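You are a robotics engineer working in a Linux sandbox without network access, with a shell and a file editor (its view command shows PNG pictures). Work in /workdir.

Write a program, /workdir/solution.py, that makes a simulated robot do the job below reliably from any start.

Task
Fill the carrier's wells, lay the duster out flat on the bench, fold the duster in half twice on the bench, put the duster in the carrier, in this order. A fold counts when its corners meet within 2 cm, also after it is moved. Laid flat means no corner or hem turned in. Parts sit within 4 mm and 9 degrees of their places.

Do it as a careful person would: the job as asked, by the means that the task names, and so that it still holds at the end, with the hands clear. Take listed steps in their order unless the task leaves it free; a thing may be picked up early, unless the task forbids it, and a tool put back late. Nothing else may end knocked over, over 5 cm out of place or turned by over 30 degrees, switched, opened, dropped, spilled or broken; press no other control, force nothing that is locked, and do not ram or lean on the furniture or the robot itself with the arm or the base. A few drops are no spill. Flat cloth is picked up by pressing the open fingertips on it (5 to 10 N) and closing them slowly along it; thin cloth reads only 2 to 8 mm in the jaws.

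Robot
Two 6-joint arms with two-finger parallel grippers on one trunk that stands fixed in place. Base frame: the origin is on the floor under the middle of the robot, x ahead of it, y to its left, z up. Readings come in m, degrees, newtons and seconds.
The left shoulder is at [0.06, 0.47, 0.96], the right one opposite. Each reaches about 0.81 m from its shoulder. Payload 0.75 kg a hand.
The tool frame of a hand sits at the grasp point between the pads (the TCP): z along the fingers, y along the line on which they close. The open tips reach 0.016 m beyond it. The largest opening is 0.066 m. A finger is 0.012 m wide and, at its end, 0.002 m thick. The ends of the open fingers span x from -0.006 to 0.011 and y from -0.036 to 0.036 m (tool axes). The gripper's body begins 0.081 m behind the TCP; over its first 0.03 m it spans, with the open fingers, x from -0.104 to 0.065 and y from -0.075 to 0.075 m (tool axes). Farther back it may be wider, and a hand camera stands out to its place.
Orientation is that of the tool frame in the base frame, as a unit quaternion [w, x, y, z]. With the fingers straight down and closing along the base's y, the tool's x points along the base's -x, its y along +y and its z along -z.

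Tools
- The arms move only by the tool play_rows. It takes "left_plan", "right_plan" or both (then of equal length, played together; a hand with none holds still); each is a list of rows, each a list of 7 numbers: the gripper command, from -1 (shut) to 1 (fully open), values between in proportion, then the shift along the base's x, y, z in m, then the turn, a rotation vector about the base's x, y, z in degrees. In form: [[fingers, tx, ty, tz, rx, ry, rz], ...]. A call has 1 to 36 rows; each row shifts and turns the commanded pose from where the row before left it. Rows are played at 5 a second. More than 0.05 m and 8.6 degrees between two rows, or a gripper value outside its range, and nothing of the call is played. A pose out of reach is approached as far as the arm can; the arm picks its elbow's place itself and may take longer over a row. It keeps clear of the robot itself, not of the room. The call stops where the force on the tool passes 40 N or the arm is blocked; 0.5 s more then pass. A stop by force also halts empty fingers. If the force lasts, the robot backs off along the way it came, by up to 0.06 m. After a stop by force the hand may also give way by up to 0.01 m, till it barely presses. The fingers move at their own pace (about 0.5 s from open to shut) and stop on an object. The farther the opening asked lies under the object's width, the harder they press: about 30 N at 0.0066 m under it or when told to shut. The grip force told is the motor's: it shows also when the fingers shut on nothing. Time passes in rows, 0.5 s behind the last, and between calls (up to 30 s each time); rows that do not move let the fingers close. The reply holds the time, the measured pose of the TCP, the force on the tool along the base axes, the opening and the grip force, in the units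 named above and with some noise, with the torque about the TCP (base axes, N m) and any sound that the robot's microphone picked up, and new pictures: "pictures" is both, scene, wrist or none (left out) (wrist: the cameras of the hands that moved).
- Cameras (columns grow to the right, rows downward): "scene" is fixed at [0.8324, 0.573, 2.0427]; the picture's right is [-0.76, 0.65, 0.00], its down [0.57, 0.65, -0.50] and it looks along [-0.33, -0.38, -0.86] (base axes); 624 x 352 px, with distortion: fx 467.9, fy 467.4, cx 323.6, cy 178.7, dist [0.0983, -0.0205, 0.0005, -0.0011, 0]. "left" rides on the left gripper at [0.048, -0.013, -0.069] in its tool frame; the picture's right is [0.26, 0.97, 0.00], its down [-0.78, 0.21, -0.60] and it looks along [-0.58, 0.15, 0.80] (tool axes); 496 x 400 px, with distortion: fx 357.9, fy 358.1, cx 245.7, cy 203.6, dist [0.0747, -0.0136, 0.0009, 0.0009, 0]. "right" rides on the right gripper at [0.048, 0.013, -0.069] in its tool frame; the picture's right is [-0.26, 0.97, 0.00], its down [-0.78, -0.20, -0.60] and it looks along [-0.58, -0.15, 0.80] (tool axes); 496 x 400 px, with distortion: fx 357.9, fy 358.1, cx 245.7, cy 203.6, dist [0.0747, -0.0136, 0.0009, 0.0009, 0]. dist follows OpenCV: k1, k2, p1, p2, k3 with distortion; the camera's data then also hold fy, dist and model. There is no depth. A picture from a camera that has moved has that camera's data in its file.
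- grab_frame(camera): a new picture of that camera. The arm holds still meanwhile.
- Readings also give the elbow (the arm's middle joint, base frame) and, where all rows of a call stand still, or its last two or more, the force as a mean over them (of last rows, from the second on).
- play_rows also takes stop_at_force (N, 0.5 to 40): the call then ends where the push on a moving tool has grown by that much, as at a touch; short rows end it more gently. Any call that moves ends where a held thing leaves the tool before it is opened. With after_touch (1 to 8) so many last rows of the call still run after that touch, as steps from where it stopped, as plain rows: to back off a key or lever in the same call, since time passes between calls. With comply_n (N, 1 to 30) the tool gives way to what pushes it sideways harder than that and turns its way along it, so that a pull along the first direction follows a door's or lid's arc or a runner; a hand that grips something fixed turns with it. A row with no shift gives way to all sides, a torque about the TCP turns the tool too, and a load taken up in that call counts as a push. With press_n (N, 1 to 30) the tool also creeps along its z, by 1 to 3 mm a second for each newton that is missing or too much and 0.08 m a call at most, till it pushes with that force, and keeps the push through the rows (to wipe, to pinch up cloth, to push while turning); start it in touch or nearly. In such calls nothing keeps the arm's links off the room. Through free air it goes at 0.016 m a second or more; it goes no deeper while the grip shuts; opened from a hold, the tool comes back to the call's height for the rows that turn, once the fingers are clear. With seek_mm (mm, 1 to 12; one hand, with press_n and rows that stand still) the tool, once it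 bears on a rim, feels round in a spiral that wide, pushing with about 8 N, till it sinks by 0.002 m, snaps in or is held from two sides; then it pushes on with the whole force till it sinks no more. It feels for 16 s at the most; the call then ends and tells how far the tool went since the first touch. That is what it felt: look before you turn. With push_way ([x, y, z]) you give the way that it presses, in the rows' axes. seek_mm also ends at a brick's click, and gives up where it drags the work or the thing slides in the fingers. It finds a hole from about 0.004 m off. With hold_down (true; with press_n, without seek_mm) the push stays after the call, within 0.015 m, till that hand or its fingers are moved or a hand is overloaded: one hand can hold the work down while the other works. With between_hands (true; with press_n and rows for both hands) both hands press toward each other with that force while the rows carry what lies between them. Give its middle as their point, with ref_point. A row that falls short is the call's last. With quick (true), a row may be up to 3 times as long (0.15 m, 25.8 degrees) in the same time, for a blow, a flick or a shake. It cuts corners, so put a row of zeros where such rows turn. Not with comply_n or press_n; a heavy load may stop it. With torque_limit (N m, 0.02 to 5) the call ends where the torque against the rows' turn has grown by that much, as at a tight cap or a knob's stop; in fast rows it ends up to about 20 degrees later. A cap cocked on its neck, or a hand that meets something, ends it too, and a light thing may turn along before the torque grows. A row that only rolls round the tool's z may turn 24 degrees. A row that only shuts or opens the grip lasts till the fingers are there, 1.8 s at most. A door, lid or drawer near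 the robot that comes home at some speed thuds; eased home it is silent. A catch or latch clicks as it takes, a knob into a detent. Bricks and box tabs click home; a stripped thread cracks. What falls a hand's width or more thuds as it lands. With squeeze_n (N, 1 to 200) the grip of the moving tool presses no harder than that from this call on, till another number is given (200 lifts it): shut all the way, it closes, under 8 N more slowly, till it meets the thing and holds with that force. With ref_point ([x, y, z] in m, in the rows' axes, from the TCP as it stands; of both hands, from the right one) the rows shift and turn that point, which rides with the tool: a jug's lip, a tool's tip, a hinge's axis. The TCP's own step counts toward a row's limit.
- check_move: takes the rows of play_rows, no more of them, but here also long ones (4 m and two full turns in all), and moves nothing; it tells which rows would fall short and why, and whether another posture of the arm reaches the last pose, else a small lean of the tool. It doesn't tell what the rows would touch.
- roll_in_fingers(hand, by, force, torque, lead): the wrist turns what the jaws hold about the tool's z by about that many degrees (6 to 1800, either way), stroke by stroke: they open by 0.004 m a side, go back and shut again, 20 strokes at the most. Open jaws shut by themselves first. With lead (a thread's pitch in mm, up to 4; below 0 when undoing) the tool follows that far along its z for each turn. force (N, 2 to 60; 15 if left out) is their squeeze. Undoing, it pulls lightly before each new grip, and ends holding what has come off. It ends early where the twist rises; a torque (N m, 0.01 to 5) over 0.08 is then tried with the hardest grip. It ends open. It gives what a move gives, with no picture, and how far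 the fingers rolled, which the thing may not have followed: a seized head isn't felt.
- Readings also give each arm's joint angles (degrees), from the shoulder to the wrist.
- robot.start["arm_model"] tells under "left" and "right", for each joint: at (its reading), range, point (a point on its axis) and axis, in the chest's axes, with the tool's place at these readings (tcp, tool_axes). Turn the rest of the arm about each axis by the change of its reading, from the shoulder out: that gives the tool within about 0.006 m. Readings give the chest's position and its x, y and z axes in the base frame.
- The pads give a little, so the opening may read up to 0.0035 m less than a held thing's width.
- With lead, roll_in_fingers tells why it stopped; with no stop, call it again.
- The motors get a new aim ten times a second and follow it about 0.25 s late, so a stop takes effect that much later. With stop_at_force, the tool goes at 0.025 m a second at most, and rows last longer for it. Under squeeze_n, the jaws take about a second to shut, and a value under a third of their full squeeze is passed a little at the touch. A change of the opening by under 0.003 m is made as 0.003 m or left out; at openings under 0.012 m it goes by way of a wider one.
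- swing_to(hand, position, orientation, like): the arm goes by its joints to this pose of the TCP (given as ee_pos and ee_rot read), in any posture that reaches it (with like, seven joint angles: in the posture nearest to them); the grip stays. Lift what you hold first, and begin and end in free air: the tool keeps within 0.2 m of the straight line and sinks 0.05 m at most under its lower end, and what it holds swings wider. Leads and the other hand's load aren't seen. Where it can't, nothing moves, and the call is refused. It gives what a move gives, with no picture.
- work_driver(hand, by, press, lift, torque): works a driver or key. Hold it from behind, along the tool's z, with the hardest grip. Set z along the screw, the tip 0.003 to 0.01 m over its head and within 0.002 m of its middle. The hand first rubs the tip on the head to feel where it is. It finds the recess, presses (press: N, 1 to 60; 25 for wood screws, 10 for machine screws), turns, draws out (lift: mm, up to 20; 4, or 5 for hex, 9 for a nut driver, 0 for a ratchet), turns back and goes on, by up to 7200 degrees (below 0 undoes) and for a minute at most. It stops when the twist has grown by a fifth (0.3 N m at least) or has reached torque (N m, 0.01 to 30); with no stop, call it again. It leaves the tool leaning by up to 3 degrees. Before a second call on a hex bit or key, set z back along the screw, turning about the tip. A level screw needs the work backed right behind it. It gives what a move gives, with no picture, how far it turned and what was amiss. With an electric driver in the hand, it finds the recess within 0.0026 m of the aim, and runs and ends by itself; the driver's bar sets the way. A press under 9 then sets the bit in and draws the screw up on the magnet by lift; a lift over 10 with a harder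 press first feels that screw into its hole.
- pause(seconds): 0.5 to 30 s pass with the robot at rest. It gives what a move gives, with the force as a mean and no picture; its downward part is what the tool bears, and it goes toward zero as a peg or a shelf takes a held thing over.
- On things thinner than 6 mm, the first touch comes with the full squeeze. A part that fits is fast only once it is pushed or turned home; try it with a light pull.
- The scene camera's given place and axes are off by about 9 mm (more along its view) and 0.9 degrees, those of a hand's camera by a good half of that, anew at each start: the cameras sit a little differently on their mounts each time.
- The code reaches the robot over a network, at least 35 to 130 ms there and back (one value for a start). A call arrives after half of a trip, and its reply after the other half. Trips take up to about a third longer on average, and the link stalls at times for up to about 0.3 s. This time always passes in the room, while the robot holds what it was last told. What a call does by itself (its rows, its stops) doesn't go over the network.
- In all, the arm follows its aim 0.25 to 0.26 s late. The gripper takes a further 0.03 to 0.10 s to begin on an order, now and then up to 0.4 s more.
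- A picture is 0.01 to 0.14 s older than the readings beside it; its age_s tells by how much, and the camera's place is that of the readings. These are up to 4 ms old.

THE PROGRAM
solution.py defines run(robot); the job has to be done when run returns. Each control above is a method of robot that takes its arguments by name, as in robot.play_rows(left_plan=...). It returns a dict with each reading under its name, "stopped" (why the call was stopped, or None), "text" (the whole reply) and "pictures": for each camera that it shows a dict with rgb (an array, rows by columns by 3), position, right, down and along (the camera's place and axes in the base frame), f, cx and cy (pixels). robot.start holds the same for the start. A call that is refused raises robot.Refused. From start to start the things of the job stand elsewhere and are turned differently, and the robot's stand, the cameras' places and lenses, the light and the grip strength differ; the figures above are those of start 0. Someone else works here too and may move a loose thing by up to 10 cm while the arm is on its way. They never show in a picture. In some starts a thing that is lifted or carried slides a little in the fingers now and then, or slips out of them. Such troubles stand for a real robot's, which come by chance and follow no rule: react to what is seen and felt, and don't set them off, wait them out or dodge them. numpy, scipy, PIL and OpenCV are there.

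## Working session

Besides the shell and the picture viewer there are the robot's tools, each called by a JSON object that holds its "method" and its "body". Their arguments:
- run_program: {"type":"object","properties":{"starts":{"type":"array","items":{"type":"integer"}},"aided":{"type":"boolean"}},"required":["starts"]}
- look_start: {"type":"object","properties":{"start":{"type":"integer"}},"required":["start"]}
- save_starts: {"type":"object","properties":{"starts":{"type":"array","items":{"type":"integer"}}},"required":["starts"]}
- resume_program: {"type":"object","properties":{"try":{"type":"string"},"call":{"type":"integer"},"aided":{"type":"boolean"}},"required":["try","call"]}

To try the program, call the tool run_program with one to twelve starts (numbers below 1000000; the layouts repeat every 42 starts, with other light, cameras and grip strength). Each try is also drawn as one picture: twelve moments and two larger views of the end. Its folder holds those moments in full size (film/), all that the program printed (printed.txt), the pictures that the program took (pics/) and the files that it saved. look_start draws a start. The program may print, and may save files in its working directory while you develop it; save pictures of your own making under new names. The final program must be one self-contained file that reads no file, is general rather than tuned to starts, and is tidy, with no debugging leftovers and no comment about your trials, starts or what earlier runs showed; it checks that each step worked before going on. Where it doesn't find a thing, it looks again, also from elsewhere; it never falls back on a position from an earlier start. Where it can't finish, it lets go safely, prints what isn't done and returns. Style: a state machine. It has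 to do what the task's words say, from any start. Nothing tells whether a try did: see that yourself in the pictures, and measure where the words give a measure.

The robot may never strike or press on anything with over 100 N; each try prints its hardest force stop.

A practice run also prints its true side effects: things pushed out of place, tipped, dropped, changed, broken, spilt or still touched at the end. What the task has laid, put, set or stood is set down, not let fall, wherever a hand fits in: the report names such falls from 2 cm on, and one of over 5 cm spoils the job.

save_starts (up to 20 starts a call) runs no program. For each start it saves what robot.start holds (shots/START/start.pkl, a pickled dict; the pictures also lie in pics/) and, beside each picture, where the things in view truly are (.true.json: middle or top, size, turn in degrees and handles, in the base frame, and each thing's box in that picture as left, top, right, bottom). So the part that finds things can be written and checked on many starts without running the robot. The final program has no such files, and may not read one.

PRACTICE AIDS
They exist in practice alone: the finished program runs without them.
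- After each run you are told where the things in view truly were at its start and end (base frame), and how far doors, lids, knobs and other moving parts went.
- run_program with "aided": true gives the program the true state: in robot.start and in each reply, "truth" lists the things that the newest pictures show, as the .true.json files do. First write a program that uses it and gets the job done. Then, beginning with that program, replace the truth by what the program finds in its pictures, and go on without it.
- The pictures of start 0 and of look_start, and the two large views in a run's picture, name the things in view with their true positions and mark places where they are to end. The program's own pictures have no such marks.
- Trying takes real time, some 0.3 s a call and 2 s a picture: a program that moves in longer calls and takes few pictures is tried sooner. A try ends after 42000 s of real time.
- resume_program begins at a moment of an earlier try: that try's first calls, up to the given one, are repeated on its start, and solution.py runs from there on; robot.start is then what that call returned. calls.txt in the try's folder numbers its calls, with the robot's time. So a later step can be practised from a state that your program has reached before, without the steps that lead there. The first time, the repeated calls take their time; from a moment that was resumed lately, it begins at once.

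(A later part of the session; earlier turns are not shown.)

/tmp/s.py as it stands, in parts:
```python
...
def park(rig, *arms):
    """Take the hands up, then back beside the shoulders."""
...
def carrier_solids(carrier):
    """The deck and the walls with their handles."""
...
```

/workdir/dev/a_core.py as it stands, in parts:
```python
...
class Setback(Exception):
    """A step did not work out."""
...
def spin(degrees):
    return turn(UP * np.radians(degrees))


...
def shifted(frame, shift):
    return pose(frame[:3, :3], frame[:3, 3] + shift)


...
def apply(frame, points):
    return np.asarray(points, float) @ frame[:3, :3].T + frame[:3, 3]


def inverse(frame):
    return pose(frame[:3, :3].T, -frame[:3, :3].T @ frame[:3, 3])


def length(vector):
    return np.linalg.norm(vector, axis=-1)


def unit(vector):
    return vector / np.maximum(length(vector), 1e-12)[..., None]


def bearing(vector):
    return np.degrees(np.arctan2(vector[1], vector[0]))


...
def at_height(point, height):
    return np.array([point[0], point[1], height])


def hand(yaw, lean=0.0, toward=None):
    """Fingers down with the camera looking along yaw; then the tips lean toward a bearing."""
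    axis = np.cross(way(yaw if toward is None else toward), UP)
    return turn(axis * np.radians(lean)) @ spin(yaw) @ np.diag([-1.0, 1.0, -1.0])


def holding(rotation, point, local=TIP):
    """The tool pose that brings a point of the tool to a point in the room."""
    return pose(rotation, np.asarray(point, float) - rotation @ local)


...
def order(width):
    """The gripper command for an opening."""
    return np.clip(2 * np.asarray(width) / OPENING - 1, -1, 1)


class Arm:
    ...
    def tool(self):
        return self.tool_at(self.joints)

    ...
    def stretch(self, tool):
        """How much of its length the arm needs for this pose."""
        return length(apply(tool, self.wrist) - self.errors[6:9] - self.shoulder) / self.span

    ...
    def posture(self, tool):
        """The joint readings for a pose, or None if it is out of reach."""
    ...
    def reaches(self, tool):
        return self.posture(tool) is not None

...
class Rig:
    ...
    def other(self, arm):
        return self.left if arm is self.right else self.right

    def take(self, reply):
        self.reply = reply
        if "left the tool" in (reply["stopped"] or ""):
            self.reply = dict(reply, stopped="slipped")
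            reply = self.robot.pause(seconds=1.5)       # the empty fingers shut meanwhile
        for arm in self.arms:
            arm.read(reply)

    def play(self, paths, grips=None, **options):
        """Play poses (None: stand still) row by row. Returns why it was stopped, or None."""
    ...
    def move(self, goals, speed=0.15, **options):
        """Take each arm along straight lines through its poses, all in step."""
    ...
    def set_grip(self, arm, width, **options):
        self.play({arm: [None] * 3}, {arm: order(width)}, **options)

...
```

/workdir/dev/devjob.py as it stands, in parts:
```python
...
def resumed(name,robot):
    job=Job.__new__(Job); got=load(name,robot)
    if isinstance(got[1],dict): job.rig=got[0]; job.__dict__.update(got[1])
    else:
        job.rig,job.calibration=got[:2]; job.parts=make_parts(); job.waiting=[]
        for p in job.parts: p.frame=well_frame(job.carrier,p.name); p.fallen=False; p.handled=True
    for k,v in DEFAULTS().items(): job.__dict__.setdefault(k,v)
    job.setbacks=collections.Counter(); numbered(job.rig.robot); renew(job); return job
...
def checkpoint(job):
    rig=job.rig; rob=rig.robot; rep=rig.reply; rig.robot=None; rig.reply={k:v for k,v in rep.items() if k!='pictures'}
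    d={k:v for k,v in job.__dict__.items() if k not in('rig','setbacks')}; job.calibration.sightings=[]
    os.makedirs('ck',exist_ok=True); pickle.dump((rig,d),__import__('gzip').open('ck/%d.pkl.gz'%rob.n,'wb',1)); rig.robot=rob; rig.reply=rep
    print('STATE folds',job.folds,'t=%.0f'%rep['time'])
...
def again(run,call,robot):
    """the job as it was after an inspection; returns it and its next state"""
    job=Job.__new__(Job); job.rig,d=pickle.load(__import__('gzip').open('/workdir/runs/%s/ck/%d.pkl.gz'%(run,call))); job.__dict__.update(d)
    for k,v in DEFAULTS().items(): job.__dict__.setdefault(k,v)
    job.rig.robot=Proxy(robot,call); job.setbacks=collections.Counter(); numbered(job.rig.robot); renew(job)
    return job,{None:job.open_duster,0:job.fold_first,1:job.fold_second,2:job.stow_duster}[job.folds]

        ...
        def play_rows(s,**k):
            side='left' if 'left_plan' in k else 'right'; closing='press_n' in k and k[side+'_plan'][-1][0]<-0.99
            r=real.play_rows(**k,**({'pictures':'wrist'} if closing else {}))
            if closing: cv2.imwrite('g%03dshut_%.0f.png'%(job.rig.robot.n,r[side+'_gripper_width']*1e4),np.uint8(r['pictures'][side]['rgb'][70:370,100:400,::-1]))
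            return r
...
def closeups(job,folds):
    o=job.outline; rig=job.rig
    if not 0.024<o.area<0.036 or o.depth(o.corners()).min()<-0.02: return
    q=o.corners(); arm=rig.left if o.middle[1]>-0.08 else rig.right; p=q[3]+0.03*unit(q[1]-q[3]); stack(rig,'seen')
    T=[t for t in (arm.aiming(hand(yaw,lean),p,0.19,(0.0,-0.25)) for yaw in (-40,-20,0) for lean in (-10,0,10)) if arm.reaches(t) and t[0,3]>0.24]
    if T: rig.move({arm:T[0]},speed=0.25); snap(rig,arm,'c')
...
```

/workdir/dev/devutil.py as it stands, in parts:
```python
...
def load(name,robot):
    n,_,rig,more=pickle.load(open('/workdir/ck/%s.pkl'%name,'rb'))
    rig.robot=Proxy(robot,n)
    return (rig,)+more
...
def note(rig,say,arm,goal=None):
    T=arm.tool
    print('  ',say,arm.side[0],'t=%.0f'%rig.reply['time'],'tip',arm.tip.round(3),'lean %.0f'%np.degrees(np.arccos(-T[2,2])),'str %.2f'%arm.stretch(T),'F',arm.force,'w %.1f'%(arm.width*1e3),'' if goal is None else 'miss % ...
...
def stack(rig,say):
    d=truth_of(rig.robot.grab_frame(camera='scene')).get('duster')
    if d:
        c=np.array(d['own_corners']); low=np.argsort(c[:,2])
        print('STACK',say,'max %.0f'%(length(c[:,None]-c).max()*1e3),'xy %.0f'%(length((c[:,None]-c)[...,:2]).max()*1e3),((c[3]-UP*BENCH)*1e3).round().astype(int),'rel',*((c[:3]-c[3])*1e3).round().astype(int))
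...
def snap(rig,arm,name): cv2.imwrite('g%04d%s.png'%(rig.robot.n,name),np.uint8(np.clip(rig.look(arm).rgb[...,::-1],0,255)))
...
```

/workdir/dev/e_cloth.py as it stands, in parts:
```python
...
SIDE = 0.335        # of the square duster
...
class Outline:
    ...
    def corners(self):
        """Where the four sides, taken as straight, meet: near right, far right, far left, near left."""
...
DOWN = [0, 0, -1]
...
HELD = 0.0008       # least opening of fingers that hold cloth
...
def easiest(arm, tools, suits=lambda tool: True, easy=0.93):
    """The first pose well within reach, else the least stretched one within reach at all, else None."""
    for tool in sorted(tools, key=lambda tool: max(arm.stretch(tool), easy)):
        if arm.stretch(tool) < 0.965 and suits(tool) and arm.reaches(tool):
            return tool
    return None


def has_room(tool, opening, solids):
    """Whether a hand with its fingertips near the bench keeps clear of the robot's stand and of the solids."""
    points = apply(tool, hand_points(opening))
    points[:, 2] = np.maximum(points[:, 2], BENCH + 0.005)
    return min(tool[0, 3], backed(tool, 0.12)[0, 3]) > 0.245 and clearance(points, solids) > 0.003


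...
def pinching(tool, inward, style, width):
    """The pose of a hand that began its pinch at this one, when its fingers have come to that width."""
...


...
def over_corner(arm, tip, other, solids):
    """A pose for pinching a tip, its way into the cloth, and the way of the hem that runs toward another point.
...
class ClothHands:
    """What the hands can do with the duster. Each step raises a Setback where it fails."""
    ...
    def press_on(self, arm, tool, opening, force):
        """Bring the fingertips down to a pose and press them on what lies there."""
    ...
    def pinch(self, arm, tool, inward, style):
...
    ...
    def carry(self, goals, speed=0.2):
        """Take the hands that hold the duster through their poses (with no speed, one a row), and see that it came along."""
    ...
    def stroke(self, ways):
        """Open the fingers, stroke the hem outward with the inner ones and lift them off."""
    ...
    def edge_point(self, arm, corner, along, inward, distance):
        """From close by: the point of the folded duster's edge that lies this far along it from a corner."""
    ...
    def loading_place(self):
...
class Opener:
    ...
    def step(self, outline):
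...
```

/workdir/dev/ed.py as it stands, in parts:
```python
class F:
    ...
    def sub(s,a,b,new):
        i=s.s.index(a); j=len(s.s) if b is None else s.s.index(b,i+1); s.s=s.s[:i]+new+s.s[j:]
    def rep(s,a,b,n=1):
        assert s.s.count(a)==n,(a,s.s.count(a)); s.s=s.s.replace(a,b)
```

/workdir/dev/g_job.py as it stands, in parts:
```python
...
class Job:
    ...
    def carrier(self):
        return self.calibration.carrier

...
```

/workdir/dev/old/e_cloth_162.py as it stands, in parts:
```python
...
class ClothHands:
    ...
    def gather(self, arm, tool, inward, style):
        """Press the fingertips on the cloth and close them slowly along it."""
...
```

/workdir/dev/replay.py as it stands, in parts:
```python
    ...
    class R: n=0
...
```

```bash
cd /workdir/dev; cp e_cloth.py old/e_cloth_162.py; cp g_job.py old/g_job_162.py; cat ed.py; cat > /tmp/e.py <<'E'
from ed import F
with F('e_cloth') as f:
    f.sub("# A way to pinch:","# Where a hold was taken",'''# A way to pinch: the opening, how closely the hand follows the inner finger, and by how many degrees it tilts onto
# the outer finger.
Pinch = collections.namedtuple("Pinch", "opening follow tilt")
ONE_PLY, TWO_PLY = Pinch(0.036, 0.7, 3.2), Pinch(0.056, 1.0, 3.2)

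''')
    f.sub("def pinching(","def over_corner(",'''def pinching(tool, inward, style, width):
    """The pose of a hand that began its pinch at this one, when its fingers have come to that width."""
    closing = np.sign(tool[:3, 1] @ inward) * unit(at_height(tool[:3, 1], 0))
    return shifted(tool, style.follow * (style.opening - width) / 2 * closing)


def scooping(point, inward, tilt, width):
    """The pose of a hand that tilts onto its outer finger, with that finger's tip at a point."""
    return holding(hand(bearing(inward) - 90, tilt, bearing(inward)), point, TIP - (0, width / 2, 0))


def sawing(point, inward):
    """Poses that work a fingertip under the crease at a point. It saws along the crease, so that it drags no cloth in."""
    sways = 0.012 * np.r_[0, np.tile([1, 0, -1, 0], 5)]
    depths, tilts = np.linspace(-0.02, SCOOP, len(sways)), np.linspace(35, 43, len(sways))
    return [scooping(point + depth * inward + sway * np.cross(inward, UP), inward, tilt, OPENING)
            for sway, depth, tilt in zip(sways, depths, tilts)]


''')
    f.rep("HELD = 0.0008 ","SCOOP = 0.028       # how far a finger goes under the folded duster's crease\nHELD = 0.0008 ",1)
    f.sub("    def gather(","    def carry(",'''    def pinch(self, arm, tool, inward, style):
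        """Press the fingertips on the cloth, close them slowly along it and lift; if none is caught, smooth it out again."""
        rig = self.rig
        self.press_on(arm, tool, style.opening, 7)
        widths = np.r_[np.arange(style.opening, 0.006, -0.005), 0, 0]
        tools = [pinching(tool, inward, style, max(width, 0.004)) for width in widths]
        rows = [np.r_[order(width), step[3:], 0, 0, 0].tolist() for width, step in zip(widths[1:], map(gap, tools, tools[1:]))]
        rig.take(rig.robot.play_rows(**{arm.side + "_plan": rows}, press_n=7, push_way=DOWN))
        arm.grip = -1.0
        if rig.reply["stopped"]:
            print('   GATHER', rig.reply["stopped"][60:200], arm.force, rig.other(arm).force)  # DEV
            rig.set_grip(arm, 0)
        rig.move({arm: shifted(arm.tool, UP * 0.025)}, speed=0.08)
        note(rig, 'PINCH', arm)  # DEV
        if arm.width >= HELD + 0.0003:
            return True
        rig.move({arm: shifted(tool, 0.012 * (UP + inward))}, speed=0.08)
        self.stroke({arm: -inward})
        return False

''')
    f.sub("    def loading_place(","class Opener:",'''    def loading_place(self):
        """Where the right hand can get under the crease beside the carrier, as near its middle line as may be."""
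        behind = self.carrier[:3, 1]
        for nearer in np.arange(0, 0.05, 0.01):
            place = apply(self.carrier, (-nearer, 0.305, 0))
            place = place + behind * max(0.0, -0.03 - place[1])
            if self.right.stretch(sawing(place, behind)[-1]) < 0.92:
                break
        return place

    def crease_at_hand(self, corners):
        middle, inward = corners[:2].mean(0), np.cross(UP, unit(corners[1] - corners[0]))
        first, *_, last = sawing(middle, inward)
        return length(middle - self.loading_place()) < 0.03 and inward @ self.carrier[:3, 1] > 0.98 \\
            and has_room(first, OPENING, self.solids) and self.right.reaches(first) and self.right.reaches(last)

    def take_crease(self, point, inward):
        """Work a finger of the right hand under the crease, and grip all layers by their faces."""
        rig, arm, tools = self.rig, self.right, sawing(point, inward)
        self.press_on(arm, tools[0], OPENING, 3)
        level = UP * (arm.tool[2, 3] - tools[0][2, 3] + 0.002)
        rig.play({arm: [shifted(tool, level) for tool in tools[1:]]})
        note(rig, 'PINCH under', arm, tools[-1]); snap(rig, arm, 'u')  # DEV
        if gap(arm.tool, tools[-1])[3:] @ inward > 0.008:
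            rig.move({arm: shifted(tools[0], level + UP * 0.005)}, speed=0.06)
            raise Setback("the finger did not get under the duster")
        widths = np.r_[np.linspace(OPENING, 0, 9)[1:], 0]
        points = point + SCOOP * inward + level + np.minimum(np.arange(9) / 4, 1)[:, None] * (0.005 * UP - 0.004 * inward)
        rig.play({arm: [scooping(at, inward, 43, max(width, 0.004)) for at, width in zip(points, widths)]}, {arm: order(widths)})
        note(rig, 'PINCH', arm)  # DEV
        if arm.width < 3 * HELD:
            raise Setback("the fingers got no hold of the duster")

    def stow_packet(self, corners):
        """With the right hand, draw the folded duster by its crease low over the wall, and lay it in the compartment."""
        arm, along, behind = self.right, unit(corners[1] - corners[0]), self.carrier[:3, 1]
        inward, goal = np.cross(UP, along), apply(self.carrier, COMPARTMENT)

        def poses(width, legs):
            return [scooping(goal + distance * behind + UP * height, behind, tilt, width) for distance, height, tilt in legs]
        park(self.rig, self.left)
        point = self.edge_point(arm, corners[0], along, inward, SIDE / 4)
        self.take_crease(point, inward)
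        self.carry({arm: [scooping(point + UP * 0.055, inward, 43, 0.004)]}, speed=0.07)
        self.carry({arm: poses(0.004, [(0.17, 0.055, 42), (0.11, 0.05, 40), (0.07, 0.03, 36), (0.03, 0.018, 25), (SCOOP - 0.078, 0.012, 5)])}, speed=0.07)
        self.rig.set_grip(arm, 0.03)
        self.rig.move({arm: poses(0.03, [(-0.085, 0.018, -5), (-0.095, 0.04, -12), (-0.09, 0.12, -15)])}, speed=0.08)
        stack(self.rig, 'stowed')  # DEV


''')
with F('g_job') as f:
    f.rep("closeups(self, folds); checkpoint(self)","checkpoint(self)",1)
E
PYTHONPATH=. python3 /tmp/e.py
cat > t45.py <<'E'
from replay import *
lay=pickle.load(open('/workdir/ck/layouts.pkl','rb'))
_,_,rig,more=pickle.load(open('/workdir/ck/filled_34.pkl','rb'))
h=ClothHands(rig); L,R=rig.arms
for k in (0,8,21,32,20,23,12,15,13,3,10,34):
    c=lay[k]; h.carrier,h.solids=c,carrier_solids(c); p=h.loading_place(); X,Y=c[:3,0],c[:3,1]; g=apply(c,COMPARTMENT)
    q=lambda d,a:p+d+np.array([-0.084*X,0.084*X])@spin(a).T
    js=[R.posture(scooping(g+d*Y+UP*z,Y,t,0.004)) for d,z,t in [(0.17,0.055,42),(0.11,0.05,40),(0.07,0.03,36),(0.03,0.018,25),(-0.05,0.012,5),(-0.09,0.12,-15)]]
    print(k,apply(inverse(c),p)[:2].round(3),[int(h.crease_at_hand(q(d*Y,0))) for d in (-0.015,-0.01,0,0.01,0.02)],[int(h.crease_at_hand(q(d*X,a))) for d,a in ((0.015,0),(-0.015,0),(0,8),(0,-8))],*['--' if j is None else '%d,%d'%tuple(np.degrees(j)[3:5]) for j in js],
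      easiest(L,[holding(hand(bearing(Y)-180,lean),p+0.035*Y) for lean in range(0,46,3)]) is not None)
E
python3 t45.py
```

```text
class F:
    def __init__(s,name): s.p='/workdir/dev/'+name+'.py'; s.s=open(s.p).read()
    def __enter__(s): return s
    def __exit__(s,e,*a):
        if e is None: open(s.p,'w').write(s.s)
    def sub(s,a,b,new):
        i=s.s.index(a); j=len(s.s) if b is None else s.s.index(b,i+1); s.s=s.s[:i]+new+s.s[j:]
    def rep(s,a,b,n=1):
        assert s.s.count(a)==n,(a,s.s.count(a)); s.s=s.s.replace(a,b)
0 [-0.04   0.305] [1, 1, 1, 1, 0] [0, 1, 0, 1] 55,36 57,36 54,36 36,37 8,44 -9,73 True
8 [-0.04   0.305] [1, 1, 0, 0, 0] [0, 1, 0, 1] 54,29 60,28 58,27 36,30 8,41 -7,74 True
21 [-0.04   0.305] [1, 1, 0, 0, 0] [0, 1, 0, 1] 54,28 60,27 58,27 36,29 8,41 -7,74 True
32 [-0.04   0.305] [1, 1, 0, 0, 0] [0, 1, 0, 1] 54,30 59,29 57,28 36,30 8,41 -7,74 True
20 [-0.02   0.305] [1, 1, 1, 1, 1] [1, 1, 1, 1] 58,36 60,36 56,35 38,36 9,42 -9,71 True
23 [-0.04   0.305] [1, 1, 1, 1, 1] [1, 1, 1, 1] 59,29 63,29 61,28 39,29 8,39 -8,71 True
12 [-0.     0.305] [1, 1, 1, 1, 1] [1, 1, 1, 1] 65,24 70,25 68,24 43,25 8,35 -7,69 True
15 [0.    0.305] [1, 1, 1, 1, 1] [1, 1, 1, 1] 72,24 76,25 74,24 48,23 9,32 -8,66 True
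13 [0.    0.327] [1, 1, 1, 1, 1] [1, 1, 1, 1] 70,37 66,39 62,38 45,34 10,34 -12,61 True
3 [0.    0.305] [1, 1, 1, 1, 1] [1, 1, 1, 1] 80,27 79,29 76,28 53,25 11,29 -10,62 True
10 [0.    0.305] [1, 1, 1, 1, 1] [1, 1, 1, 1] 81,26 80,28 77,27 54,24 11,28 -10,62 True
34 [0.    0.323] [1, 1, 1, 1, 1] [1, 1, 1, 1] 65,39 62,41 58,40 41,37 10,38 -12,63 True
```

```bash
cd /workdir/dev; cat > /tmp/e.py <<'E'
from ed import F
with F('e_cloth') as f:
    f.sub("def sawing(","def over_corner(",'''def sawing(arm, point, inward, solids):
    """Poses that work a fingertip under the crease at a point, or None. It saws along the crease so as to drag no cloth in."""
    sways = 0.012 * np.r_[0, np.tile([1, 0, -1, 0], 5)]
    points = point + np.outer(np.linspace(-0.02, SCOOP, len(sways)), inward) + np.outer(sways, np.cross(inward, UP))
    for change, first in itertools.product((0, -8, 8, -16), (36, 39, 42, 45, 33)):
        tools = [scooping(at, way(bearing(inward) + change), tilt, OPENING) for at, tilt in zip(points, np.linspace(first, first + 8, len(points)))]
        if has_room(tools[0], OPENING, solids) and arm.reaches(tools[0]) and easiest(arm, tools[-1:]) is not None:
            return tools
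    return None


''')
    f.sub("    def loading_place(","    def stow_packet(",'''    def loading_place(self):
        """Where the right hand can get under the crease beside the carrier, as near its middle line as may be."""
        behind = self.carrier[:3, 1]
        for nearer in np.arange(0, 0.05, 0.01):
            place = apply(self.carrier, (-nearer, 0.3, 0))
            place = place + behind * max(0.0, -0.03 - place[1])
            if self.right.stretch(scooping(place, behind, 40, OPENING)) < 0.89:
                break
        return place

    def crease_at_hand(self, corners):
        middle, inward = corners[:2].mean(0), np.cross(UP, unit(corners[1] - corners[0]))
        return abs(apply(inverse(self.carrier), middle)[0]) < 0.06 and inward @ self.carrier[:3, 1] > 0.98 and all(
            sawing(self.right, middle + off * inward, inward, self.solids) for off in (-0.006, 0.008))

    def take_crease(self, point, inward):
        """Work a finger of the right hand under the crease, and grip all layers by their faces."""
        rig, arm, tools = self.rig, self.right, sawing(self.right, point, inward, self.solids) or [None]
        self.press_on(arm, tools[0], OPENING, 3)
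        tools = [shifted(tool, UP * (arm.tool[2, 3] - tools[0][2, 3] + 0.002)) for tool in tools]
        rig.play({arm: tools[1:]})
        note(rig, 'PINCH under', arm, tools[-1])  # DEV
        if gap(arm.tool, tools[-1])[3:] @ inward > 0.008:
            rig.move({arm: shifted(tools[0], UP * 0.005)}, speed=0.06)
            raise Setback("the finger did not get under the duster")
        widths, eased = np.r_[np.linspace(OPENING, 0, 9)[1:], 0], np.minimum(np.arange(9) / 4, 1)
        rig.play({arm: [shifted(tools[-1], share * (0.005 * UP - 0.004 * inward) - tools[-1][:3, 1] * (OPENING - max(width, 0.004)) / 2)
                        for width, share in zip(widths, eased)]}, {arm: order(widths)})
        note(rig, 'PINCH', arm)  # DEV
        if arm.width < 3 * HELD:
            raise Setback("the fingers got no hold of the duster")

''')
    f.rep("self.carry({arm: [scooping(point + UP * 0.055, inward, 43, 0.004)]}, speed=0.07)","self.carry({arm: [shifted(arm.tool, UP * 0.045 - 0.025 * inward)]}, speed=0.07)",1)
E
PYTHONPATH=. python3 /tmp/e.py; python3 t45.py | cut -c1-60
cat > ../solution.py <<'E'
import sys; sys.path.insert(0,'/workdir/dev')
from devjob import *
@guarded
def run(robot):
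    job=resumed('filledb_0',robot); job.patience=job.rig.reply['time']+420; job.run(job.resume)
E
```

```text
0 [-0.04  0.3 ] [1, 1, 1, 1, 1] [1, 1, 1, 1] 55,36 57,36 54,
8 [-0.04  0.3 ] [1, 1, 1, 1, 1] [1, 1, 1, 1] 54,29 60,28 58,
21 [-0.04  0.3 ] [1, 1, 1, 1, 1] [1, 1, 1, 1] 54,28 60,27 58
32 [-0.04  0.3 ] [1, 1, 1, 1, 1] [1, 1, 1, 1] 54,30 59,29 57
20 [-0.02  0.3 ] [1, 1, 1, 1, 1] [1, 1, 1, 1] 58,36 60,36 56
23 [-0.03  0.3 ] [1, 1, 1, 1, 1] [1, 1, 1, 1] 59,29 63,29 61
12 [0.  0.3] [1, 1, 1, 1, 1] [1, 1, 1, 1] 65,24 70,25 68,24 
15 [0.  0.3] [1, 1, 1, 1, 1] [1, 1, 1, 1] 72,24 76,25 74,24 
13 [0.    0.327] [1, 1, 1, 1, 1] [1, 1, 1, 1] 70,37 66,39 62
3 [0.  0.3] [1, 1, 1, 1, 1] [1, 1, 1, 1] 80,27 79,29 76,28 5
10 [0.  0.3] [1, 1, 1, 1, 1] [1, 1, 1, 1] 81,26 80,28 77,27 
34 [0.    0.323] [1, 1, 1, 1, 1] [1, 1, 1, 1] 65,39 62,41 58
```

```bash
cd /workdir; cat solution.py; ls dev | head -100; wc -l dev/a_core.py dev/d_setup.py dev/b_sight.py dev/c_parts.py dev/e_cloth.py dev/g_job.py
```

```text
import sys; sys.path.insert(0,'/workdir/dev')
from devjob import *
@guarded
def run(robot):
    job=resumed('filledb_0',robot); job.patience=job.rig.reply['time']+420; job.run(job.resume)
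__pycache__
a_core.py
b_sight.py
build.py
c_parts.py
cal.pkl
cal2.pkl
crop.py
d_setup.py
devjob.py
devutil.py
e_cloth.py
ed.py
f_flat.py
g_job.py
geo.py
head.txt
lib0.py
m0.png
m1.png
m2.png
m3.png
mont.py
moved.py
mp.py
oc.py
old
replay.py
rings.py
s.sh
sc.py
show.sh
shown.sh
sol_cloth.py
sol_parts.py
sol_whole.py
t1.py
t10.py
t11.py
t12.py
t13.py
t14.py
t15.py
t16.py
t17.py
t18.py
t19.py
t2.py
t20.py
t21.py
t3.py
t30.py
t31.py
t32.py
t33.py
t34.py
t35.py
t36.py
t37.py
t38.py
t4.py
t40.py
t41.py
t42.py
t43.py
t44.py
t45.py
t46.py
t47.py
t48.py
t5.py
t6.py
t7.py
t8.py
t9.py
tab.py
v.png
v2.png
vc.py
vw.py
x_along.py
x_cloth.py
x_cloth_old.py
x_corner.py
x_crease.py
x_face.py
x_fold.py
x_in.py
x_modes.py
x_pack.py
x_parts.py
x_pin.py
x_pinch.py
x_saw.py
x_strip.py
x_swing.py
   671 dev/a_core.py
    76 dev/d_setup.py
   229 dev/b_sight.py
   300 dev/c_parts.py
   811 dev/e_cloth.py
   241 dev/g_job.py
  2328 total
```

```bash
cd /workdir/dev; cat g_job.py
```

```text
from e_cloth import *


# ---------------------------------------------------------------- the state machine

class Job:
    """Each state is a method that does one step, checks it and returns the next state."""

    patience = 6000     # seconds

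    def __init__(self, robot):
        self.rig = Rig(robot)
        self.calibration = Calibration(self.rig)
        self.parts = make_parts()
        self.waiting = list(self.parts)
        self.held = self.goals = None       # the carried part in the tool frame, and where it may go
        self.outline = self.expected = None     # the duster as last seen, and where to look for it next
        self.folds = None       # as last seen, since it lay flat; None: it has to be laid out
        self.layings = 0        # moves to lay it out; each leaves its corners a little rounder
        self.hands = ClothHands(self.rig)
        self.opener = Opener(self.hands)
        self.setbacks = collections.Counter()       # of each state, in a row
        self.calibrated = self.parts_seen = self.stowed = self.stuck = False

    @property
    def carrier(self):
        return self.calibration.carrier

    def run(self, state):
        while state is not None:
            try:
                done, state = state, state()
                self.setbacks[done] = 0
            except (Setback, self.rig.robot.Refused) as setback:
                print(f"{state.__name__}: {setback}")
                self.setbacks[state] += 1
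                self.stuck = self.stuck or self.setbacks[state] > 7
                state = {self.recover: self.open_hands, self.open_hands: None, self.finish: None}.get(state, self.recover)
            if state == self.resume and (self.stuck or self.rig.reply["time"] > self.patience):
                state = self.finish
        self.report()

    def resume(self):
        """With empty hands: on to the first step that is not done."""
        if not self.calibrated:
            return self.get_ready
        if self.waiting:
            return self.take_part if self.parts_seen else self.find_parts
        return self.inspect_duster

    def recover(self):
        """After a setback: set down what is held."""
        self.parts_seen = False
        if self.hands.holds:
            self.hands.put_down()
        else:
            let_go(self.rig)
        return self.open_hands

    def open_hands(self):
        rig = self.rig
        for arm in rig.arms:
            if arm.width < GAPE - 0.01:
                rig.set_grip(arm, GAPE)
            if self.waiting:
                rise(rig, arm)
            else:
                rig.move({arm: clear_of_bench(arm)}, speed=0.1)
        self.hands.holds.clear()
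        return self.resume

    def finish(self):
        park(self.rig, *self.rig.arms)

    def report(self):
        undone = [f"the {part.name} is not in its well" for part in self.waiting]
        if self.folds != 2:
            undone.append("the duster is not laid flat and folded twice" if self.folds is None else "the duster is not folded twice")
        if not self.stowed:
            undone.append("the duster is not in the carrier")
        print("Not done: " + "; ".join(undone) + "." if undone else "Done.")

    def get_ready(self):
        rig = self.rig
        park(rig, rig.left, rig.right)
        guess = guess_carrier(rig)
        for arm, angles in ((rig.right, RIGHT_ANGLES), (rig.left, LEFT_ANGLES)):
            calibrate_fingers(rig, self.calibration, arm)
            calibrate_arm(rig, self.calibration, arm, guess, angles)
            park(rig, arm)
        self.calibrated = True
        return self.resume

    # -------- the wells

    def solids(self, part, margin=0.0):
        return carrier_solids(self.carrier) + [solid(other, margin if other in self.waiting else margin / 2)
                                               for other in self.parts if other is not part and other.frame is not None]

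    def find_parts(self):
        """Look over the bench round the carrier until every loose part has been seen."""
        scores = dict.fromkeys(self.waiting, SURE)
        spots = [part.middle for part in self.waiting[:1] if part.frame is not None] + list(apply(self.carrier, [
            (0.2, 0.11, 0.03), (0.2, 0.0, 0.03), (0.2, -0.11, 0.03), (0.04, 0.07, 0), (0.02, -0.11, 0), (0.2, 0.22, 0),
            (0.3, 0.1, 0), (0.3, -0.1, 0), (0.2, -0.24, 0), (0.0, -0.25, 0), (-0.06, 0.07, 0), (0.02, 0.26, 0)]))
        for number, spot in enumerate(spots):
            view, maps = look_down(self.rig, self.rig.right, spot, 0.34, -0.7 * self.rig.right.toward(spot))
            for part in self.waiting:
                if scores[part] < 0.68:
                    scores[part] = part.find(view, maps, scores[part], part.handled or number > 2)
            if min(scores.values()) > (0.55 if number < 5 else SURE):
                break
        for part in self.waiting:
            if scores[part] == SURE:
                part.frame = None
        self.waiting.sort(key=lambda part: part.frame is None)
        self.parts_seen = True
        return self.take_part

    def take_part(self):
        rig, arm, part = self.rig, self.rig.right, self.waiting[0]
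        if part.frame is None:
            raise Setback(f"the {part.name} is not found")
        view, maps = look_down(rig, arm, part.middle, 0.21, -0.5 * arm.toward(part.middle))
        score = part.find(view, maps, SURE)
        if score == SURE:
            raise Setback(f"the {part.name} is no longer where it was seen")
        well, part.handled = well_frame(self.carrier, part.name), True
        if length(apply(part.frame, UP * part.height) - apply(well, UP * part.height)) < 0.008:
            return self.check_part
        print(part.name, 'score %.2f' % score, part.frame[:3, 3], part.frame[:3, 2], part.fallen)  # DEV
        hold, self.goals = plan_move(arm, part, self.carrier, self.solids(part, 0.003))
        if hold is None:
            self.waiting.append(self.waiting.pop(0))
            raise Setback(f"there is no room to take the {part.name}")
        grasp(rig, arm, part, hold)
        self.held = in_fingers(rig, arm, part, inverse(hold))
        return self.place_part

    def place_part(self):
        """Stand the part in its well or, where the grip does not allow that, in the compartment to take it anew."""
        rig, arm, part = self.rig, self.rig.right, self.waiting[0]
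        aside = apply(self.carrier, COMPARTMENT)
        for goals in (self.goals, standing_aside(self.carrier, True), [part.frame]):
            _, goal = cheapest(arm, part, goals, inverse(self.held), SPARE / 2, self.solids(part))
            if goal is not None:
                way_ = plan_carry(arm, part, self.held, goal @ inverse(self.held), self.solids(part, 0.012), aside)
                for leg in (way_[0], way_[1:], shifted(goal @ inverse(self.held), UP * 0.038)):
                    rig.move({arm: leg}, speed=0.1)
                    still_held(arm, part)
                self.held = in_fingers(rig, arm, part, self.held)
                if set_down(rig, arm, part, self.held, goal):
                    part.frame, part.fallen = goal, bool(goal[2, 2] < 0.5)
                    return self.check_part if length(gap(goal, well_frame(self.carrier, part.name))[3:]) < 0.005 else self.resume
        raise Setback(f"the {part.name} cannot be set down")

    def check_part(self):
        part = self.waiting[0]
        spot = 0.6 * part.middle + 0.4 * apply(self.carrier, WELLS_MIDDLE)
        for yaw in (0, 30):
            view, maps = look_down(self.rig, self.rig.right, spot, 0.26, yaw - 0.7 * self.rig.right.toward(spot))
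            follow_carrier(self.calibration, view)
            if seated(part, view, maps, well_frame(self.carrier, part.name)):
                self.waiting.pop(0)
                return self.resume
        raise Setback(f"the {part.name} is not seen in its well")

    # -------- the duster

    def inspect_duster(self):
        """See how the duster lies, and go on with the step that it is ready for."""
        self.hands.carrier, self.hands.solids = self.carrier, self.solids(None)
        self.outline = find_duster(self.rig, self.carrier, self.expected)
        allowance = 0.004 if self.folds in (0, 1) else min(0.0008 * self.layings, 0.007) * (self.folds is None)
        self.expected, folds = self.outline.middle, self.outline.folds(allowance)
        draw(self.rig, self.outline, str(folds))  # DEV
        if self.folds is not None:
            self.opener.begin(folded=self.outline.area < 0.4 * SIDE ** 2)
        self.folds = folds if not folds or self.folds is not None and folds <= self.folds + 1 else None
        self.stowed = abs(apply(inverse(self.carrier), self.outline.rim) - COMPARTMENT)[:, :2].max() < 0.115
        checkpoint(self)  # DEV
        if self.stowed and self.folds == 2:
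            return self.check_wells
        step = {None: self.open_duster, 0: self.fold_first, 1: self.fold_second, 2: self.stow_duster}[self.folds]
        if step != self.open_duster and self.setbacks[step] > 3:
            self.setbacks[step], self.folds = 0, None
            self.opener.begin(folded=True)
            return self.open_duster
        return step

    def open_duster(self):
        self.layings += 1
        self.opener.step(self.outline)
        self.expected = apply(lane(self.carrier, 0.275, -0.01), (0.15, 0.15, 0))
        return self.resume

    def fold_first(self):
        tips, corners = self.outline.tips(), self.outline.corners()
        self.hands.take_hem(*(min(tips, key=lambda tip: length(tip.point - corner)) for corner in corners[[0, 3]]))
        self.hands.fold_square()
        self.expected = at_height((self.rig.left.tip + self.rig.right.tip) / 2, BENCH) + (SIDE / 4, 0, 0)
        return self.resume

    def fold_second(self):
        corners = self.outline.corners()
        if not self.hands.strip_at_hand(corners):
            self.hands.shift_strip(corners)
        else:
            self.hands.fold_strip(corners)
            self.expected = (self.expected + corners[2:].mean(0)) / 2
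        return self.resume

    def stow_duster(self):
        corners, place, behind = self.outline.corners(), self.hands.loading_place(), self.carrier[:3, 1]
        middle = apply(self.carrier, COMPARTMENT)
        if length(self.outline.middle - middle) < 0.1:
            self.hands.shift_packet(self.rig.right, corners + UP * FLOOR, middle - SIDE / 4 * behind)
        elif not self.hands.crease_at_hand(corners):
            self.hands.shift_packet(self.rig.left, corners, place)
            self.expected = place + SIDE / 4 * behind
        else:
            self.hands.stow_packet(corners)
            self.expected = middle
        return self.resume

    def check_wells(self):
        """At the end: see that every part still stands in its well."""
        arm, spot, missed = self.rig.right, apply(self.carrier, WELLS_MIDDLE), self.parts
        for yaw in (0, 30, -30):
            view, maps = look_down(self.rig, arm, spot, 0.28, yaw - 0.7 * arm.toward(spot))
            follow_carrier(self.calibration, view)
            missed = [part for part in missed if not seated(part, view, maps, well_frame(self.carrier, part.name))]
            if not missed:
                return self.finish
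        self.waiting = missed
        raise Setback(f"the {missed[0].name} is no longer seen in its well")


def run(robot):
    job = Job(robot)
    job.run(job.resume)
```

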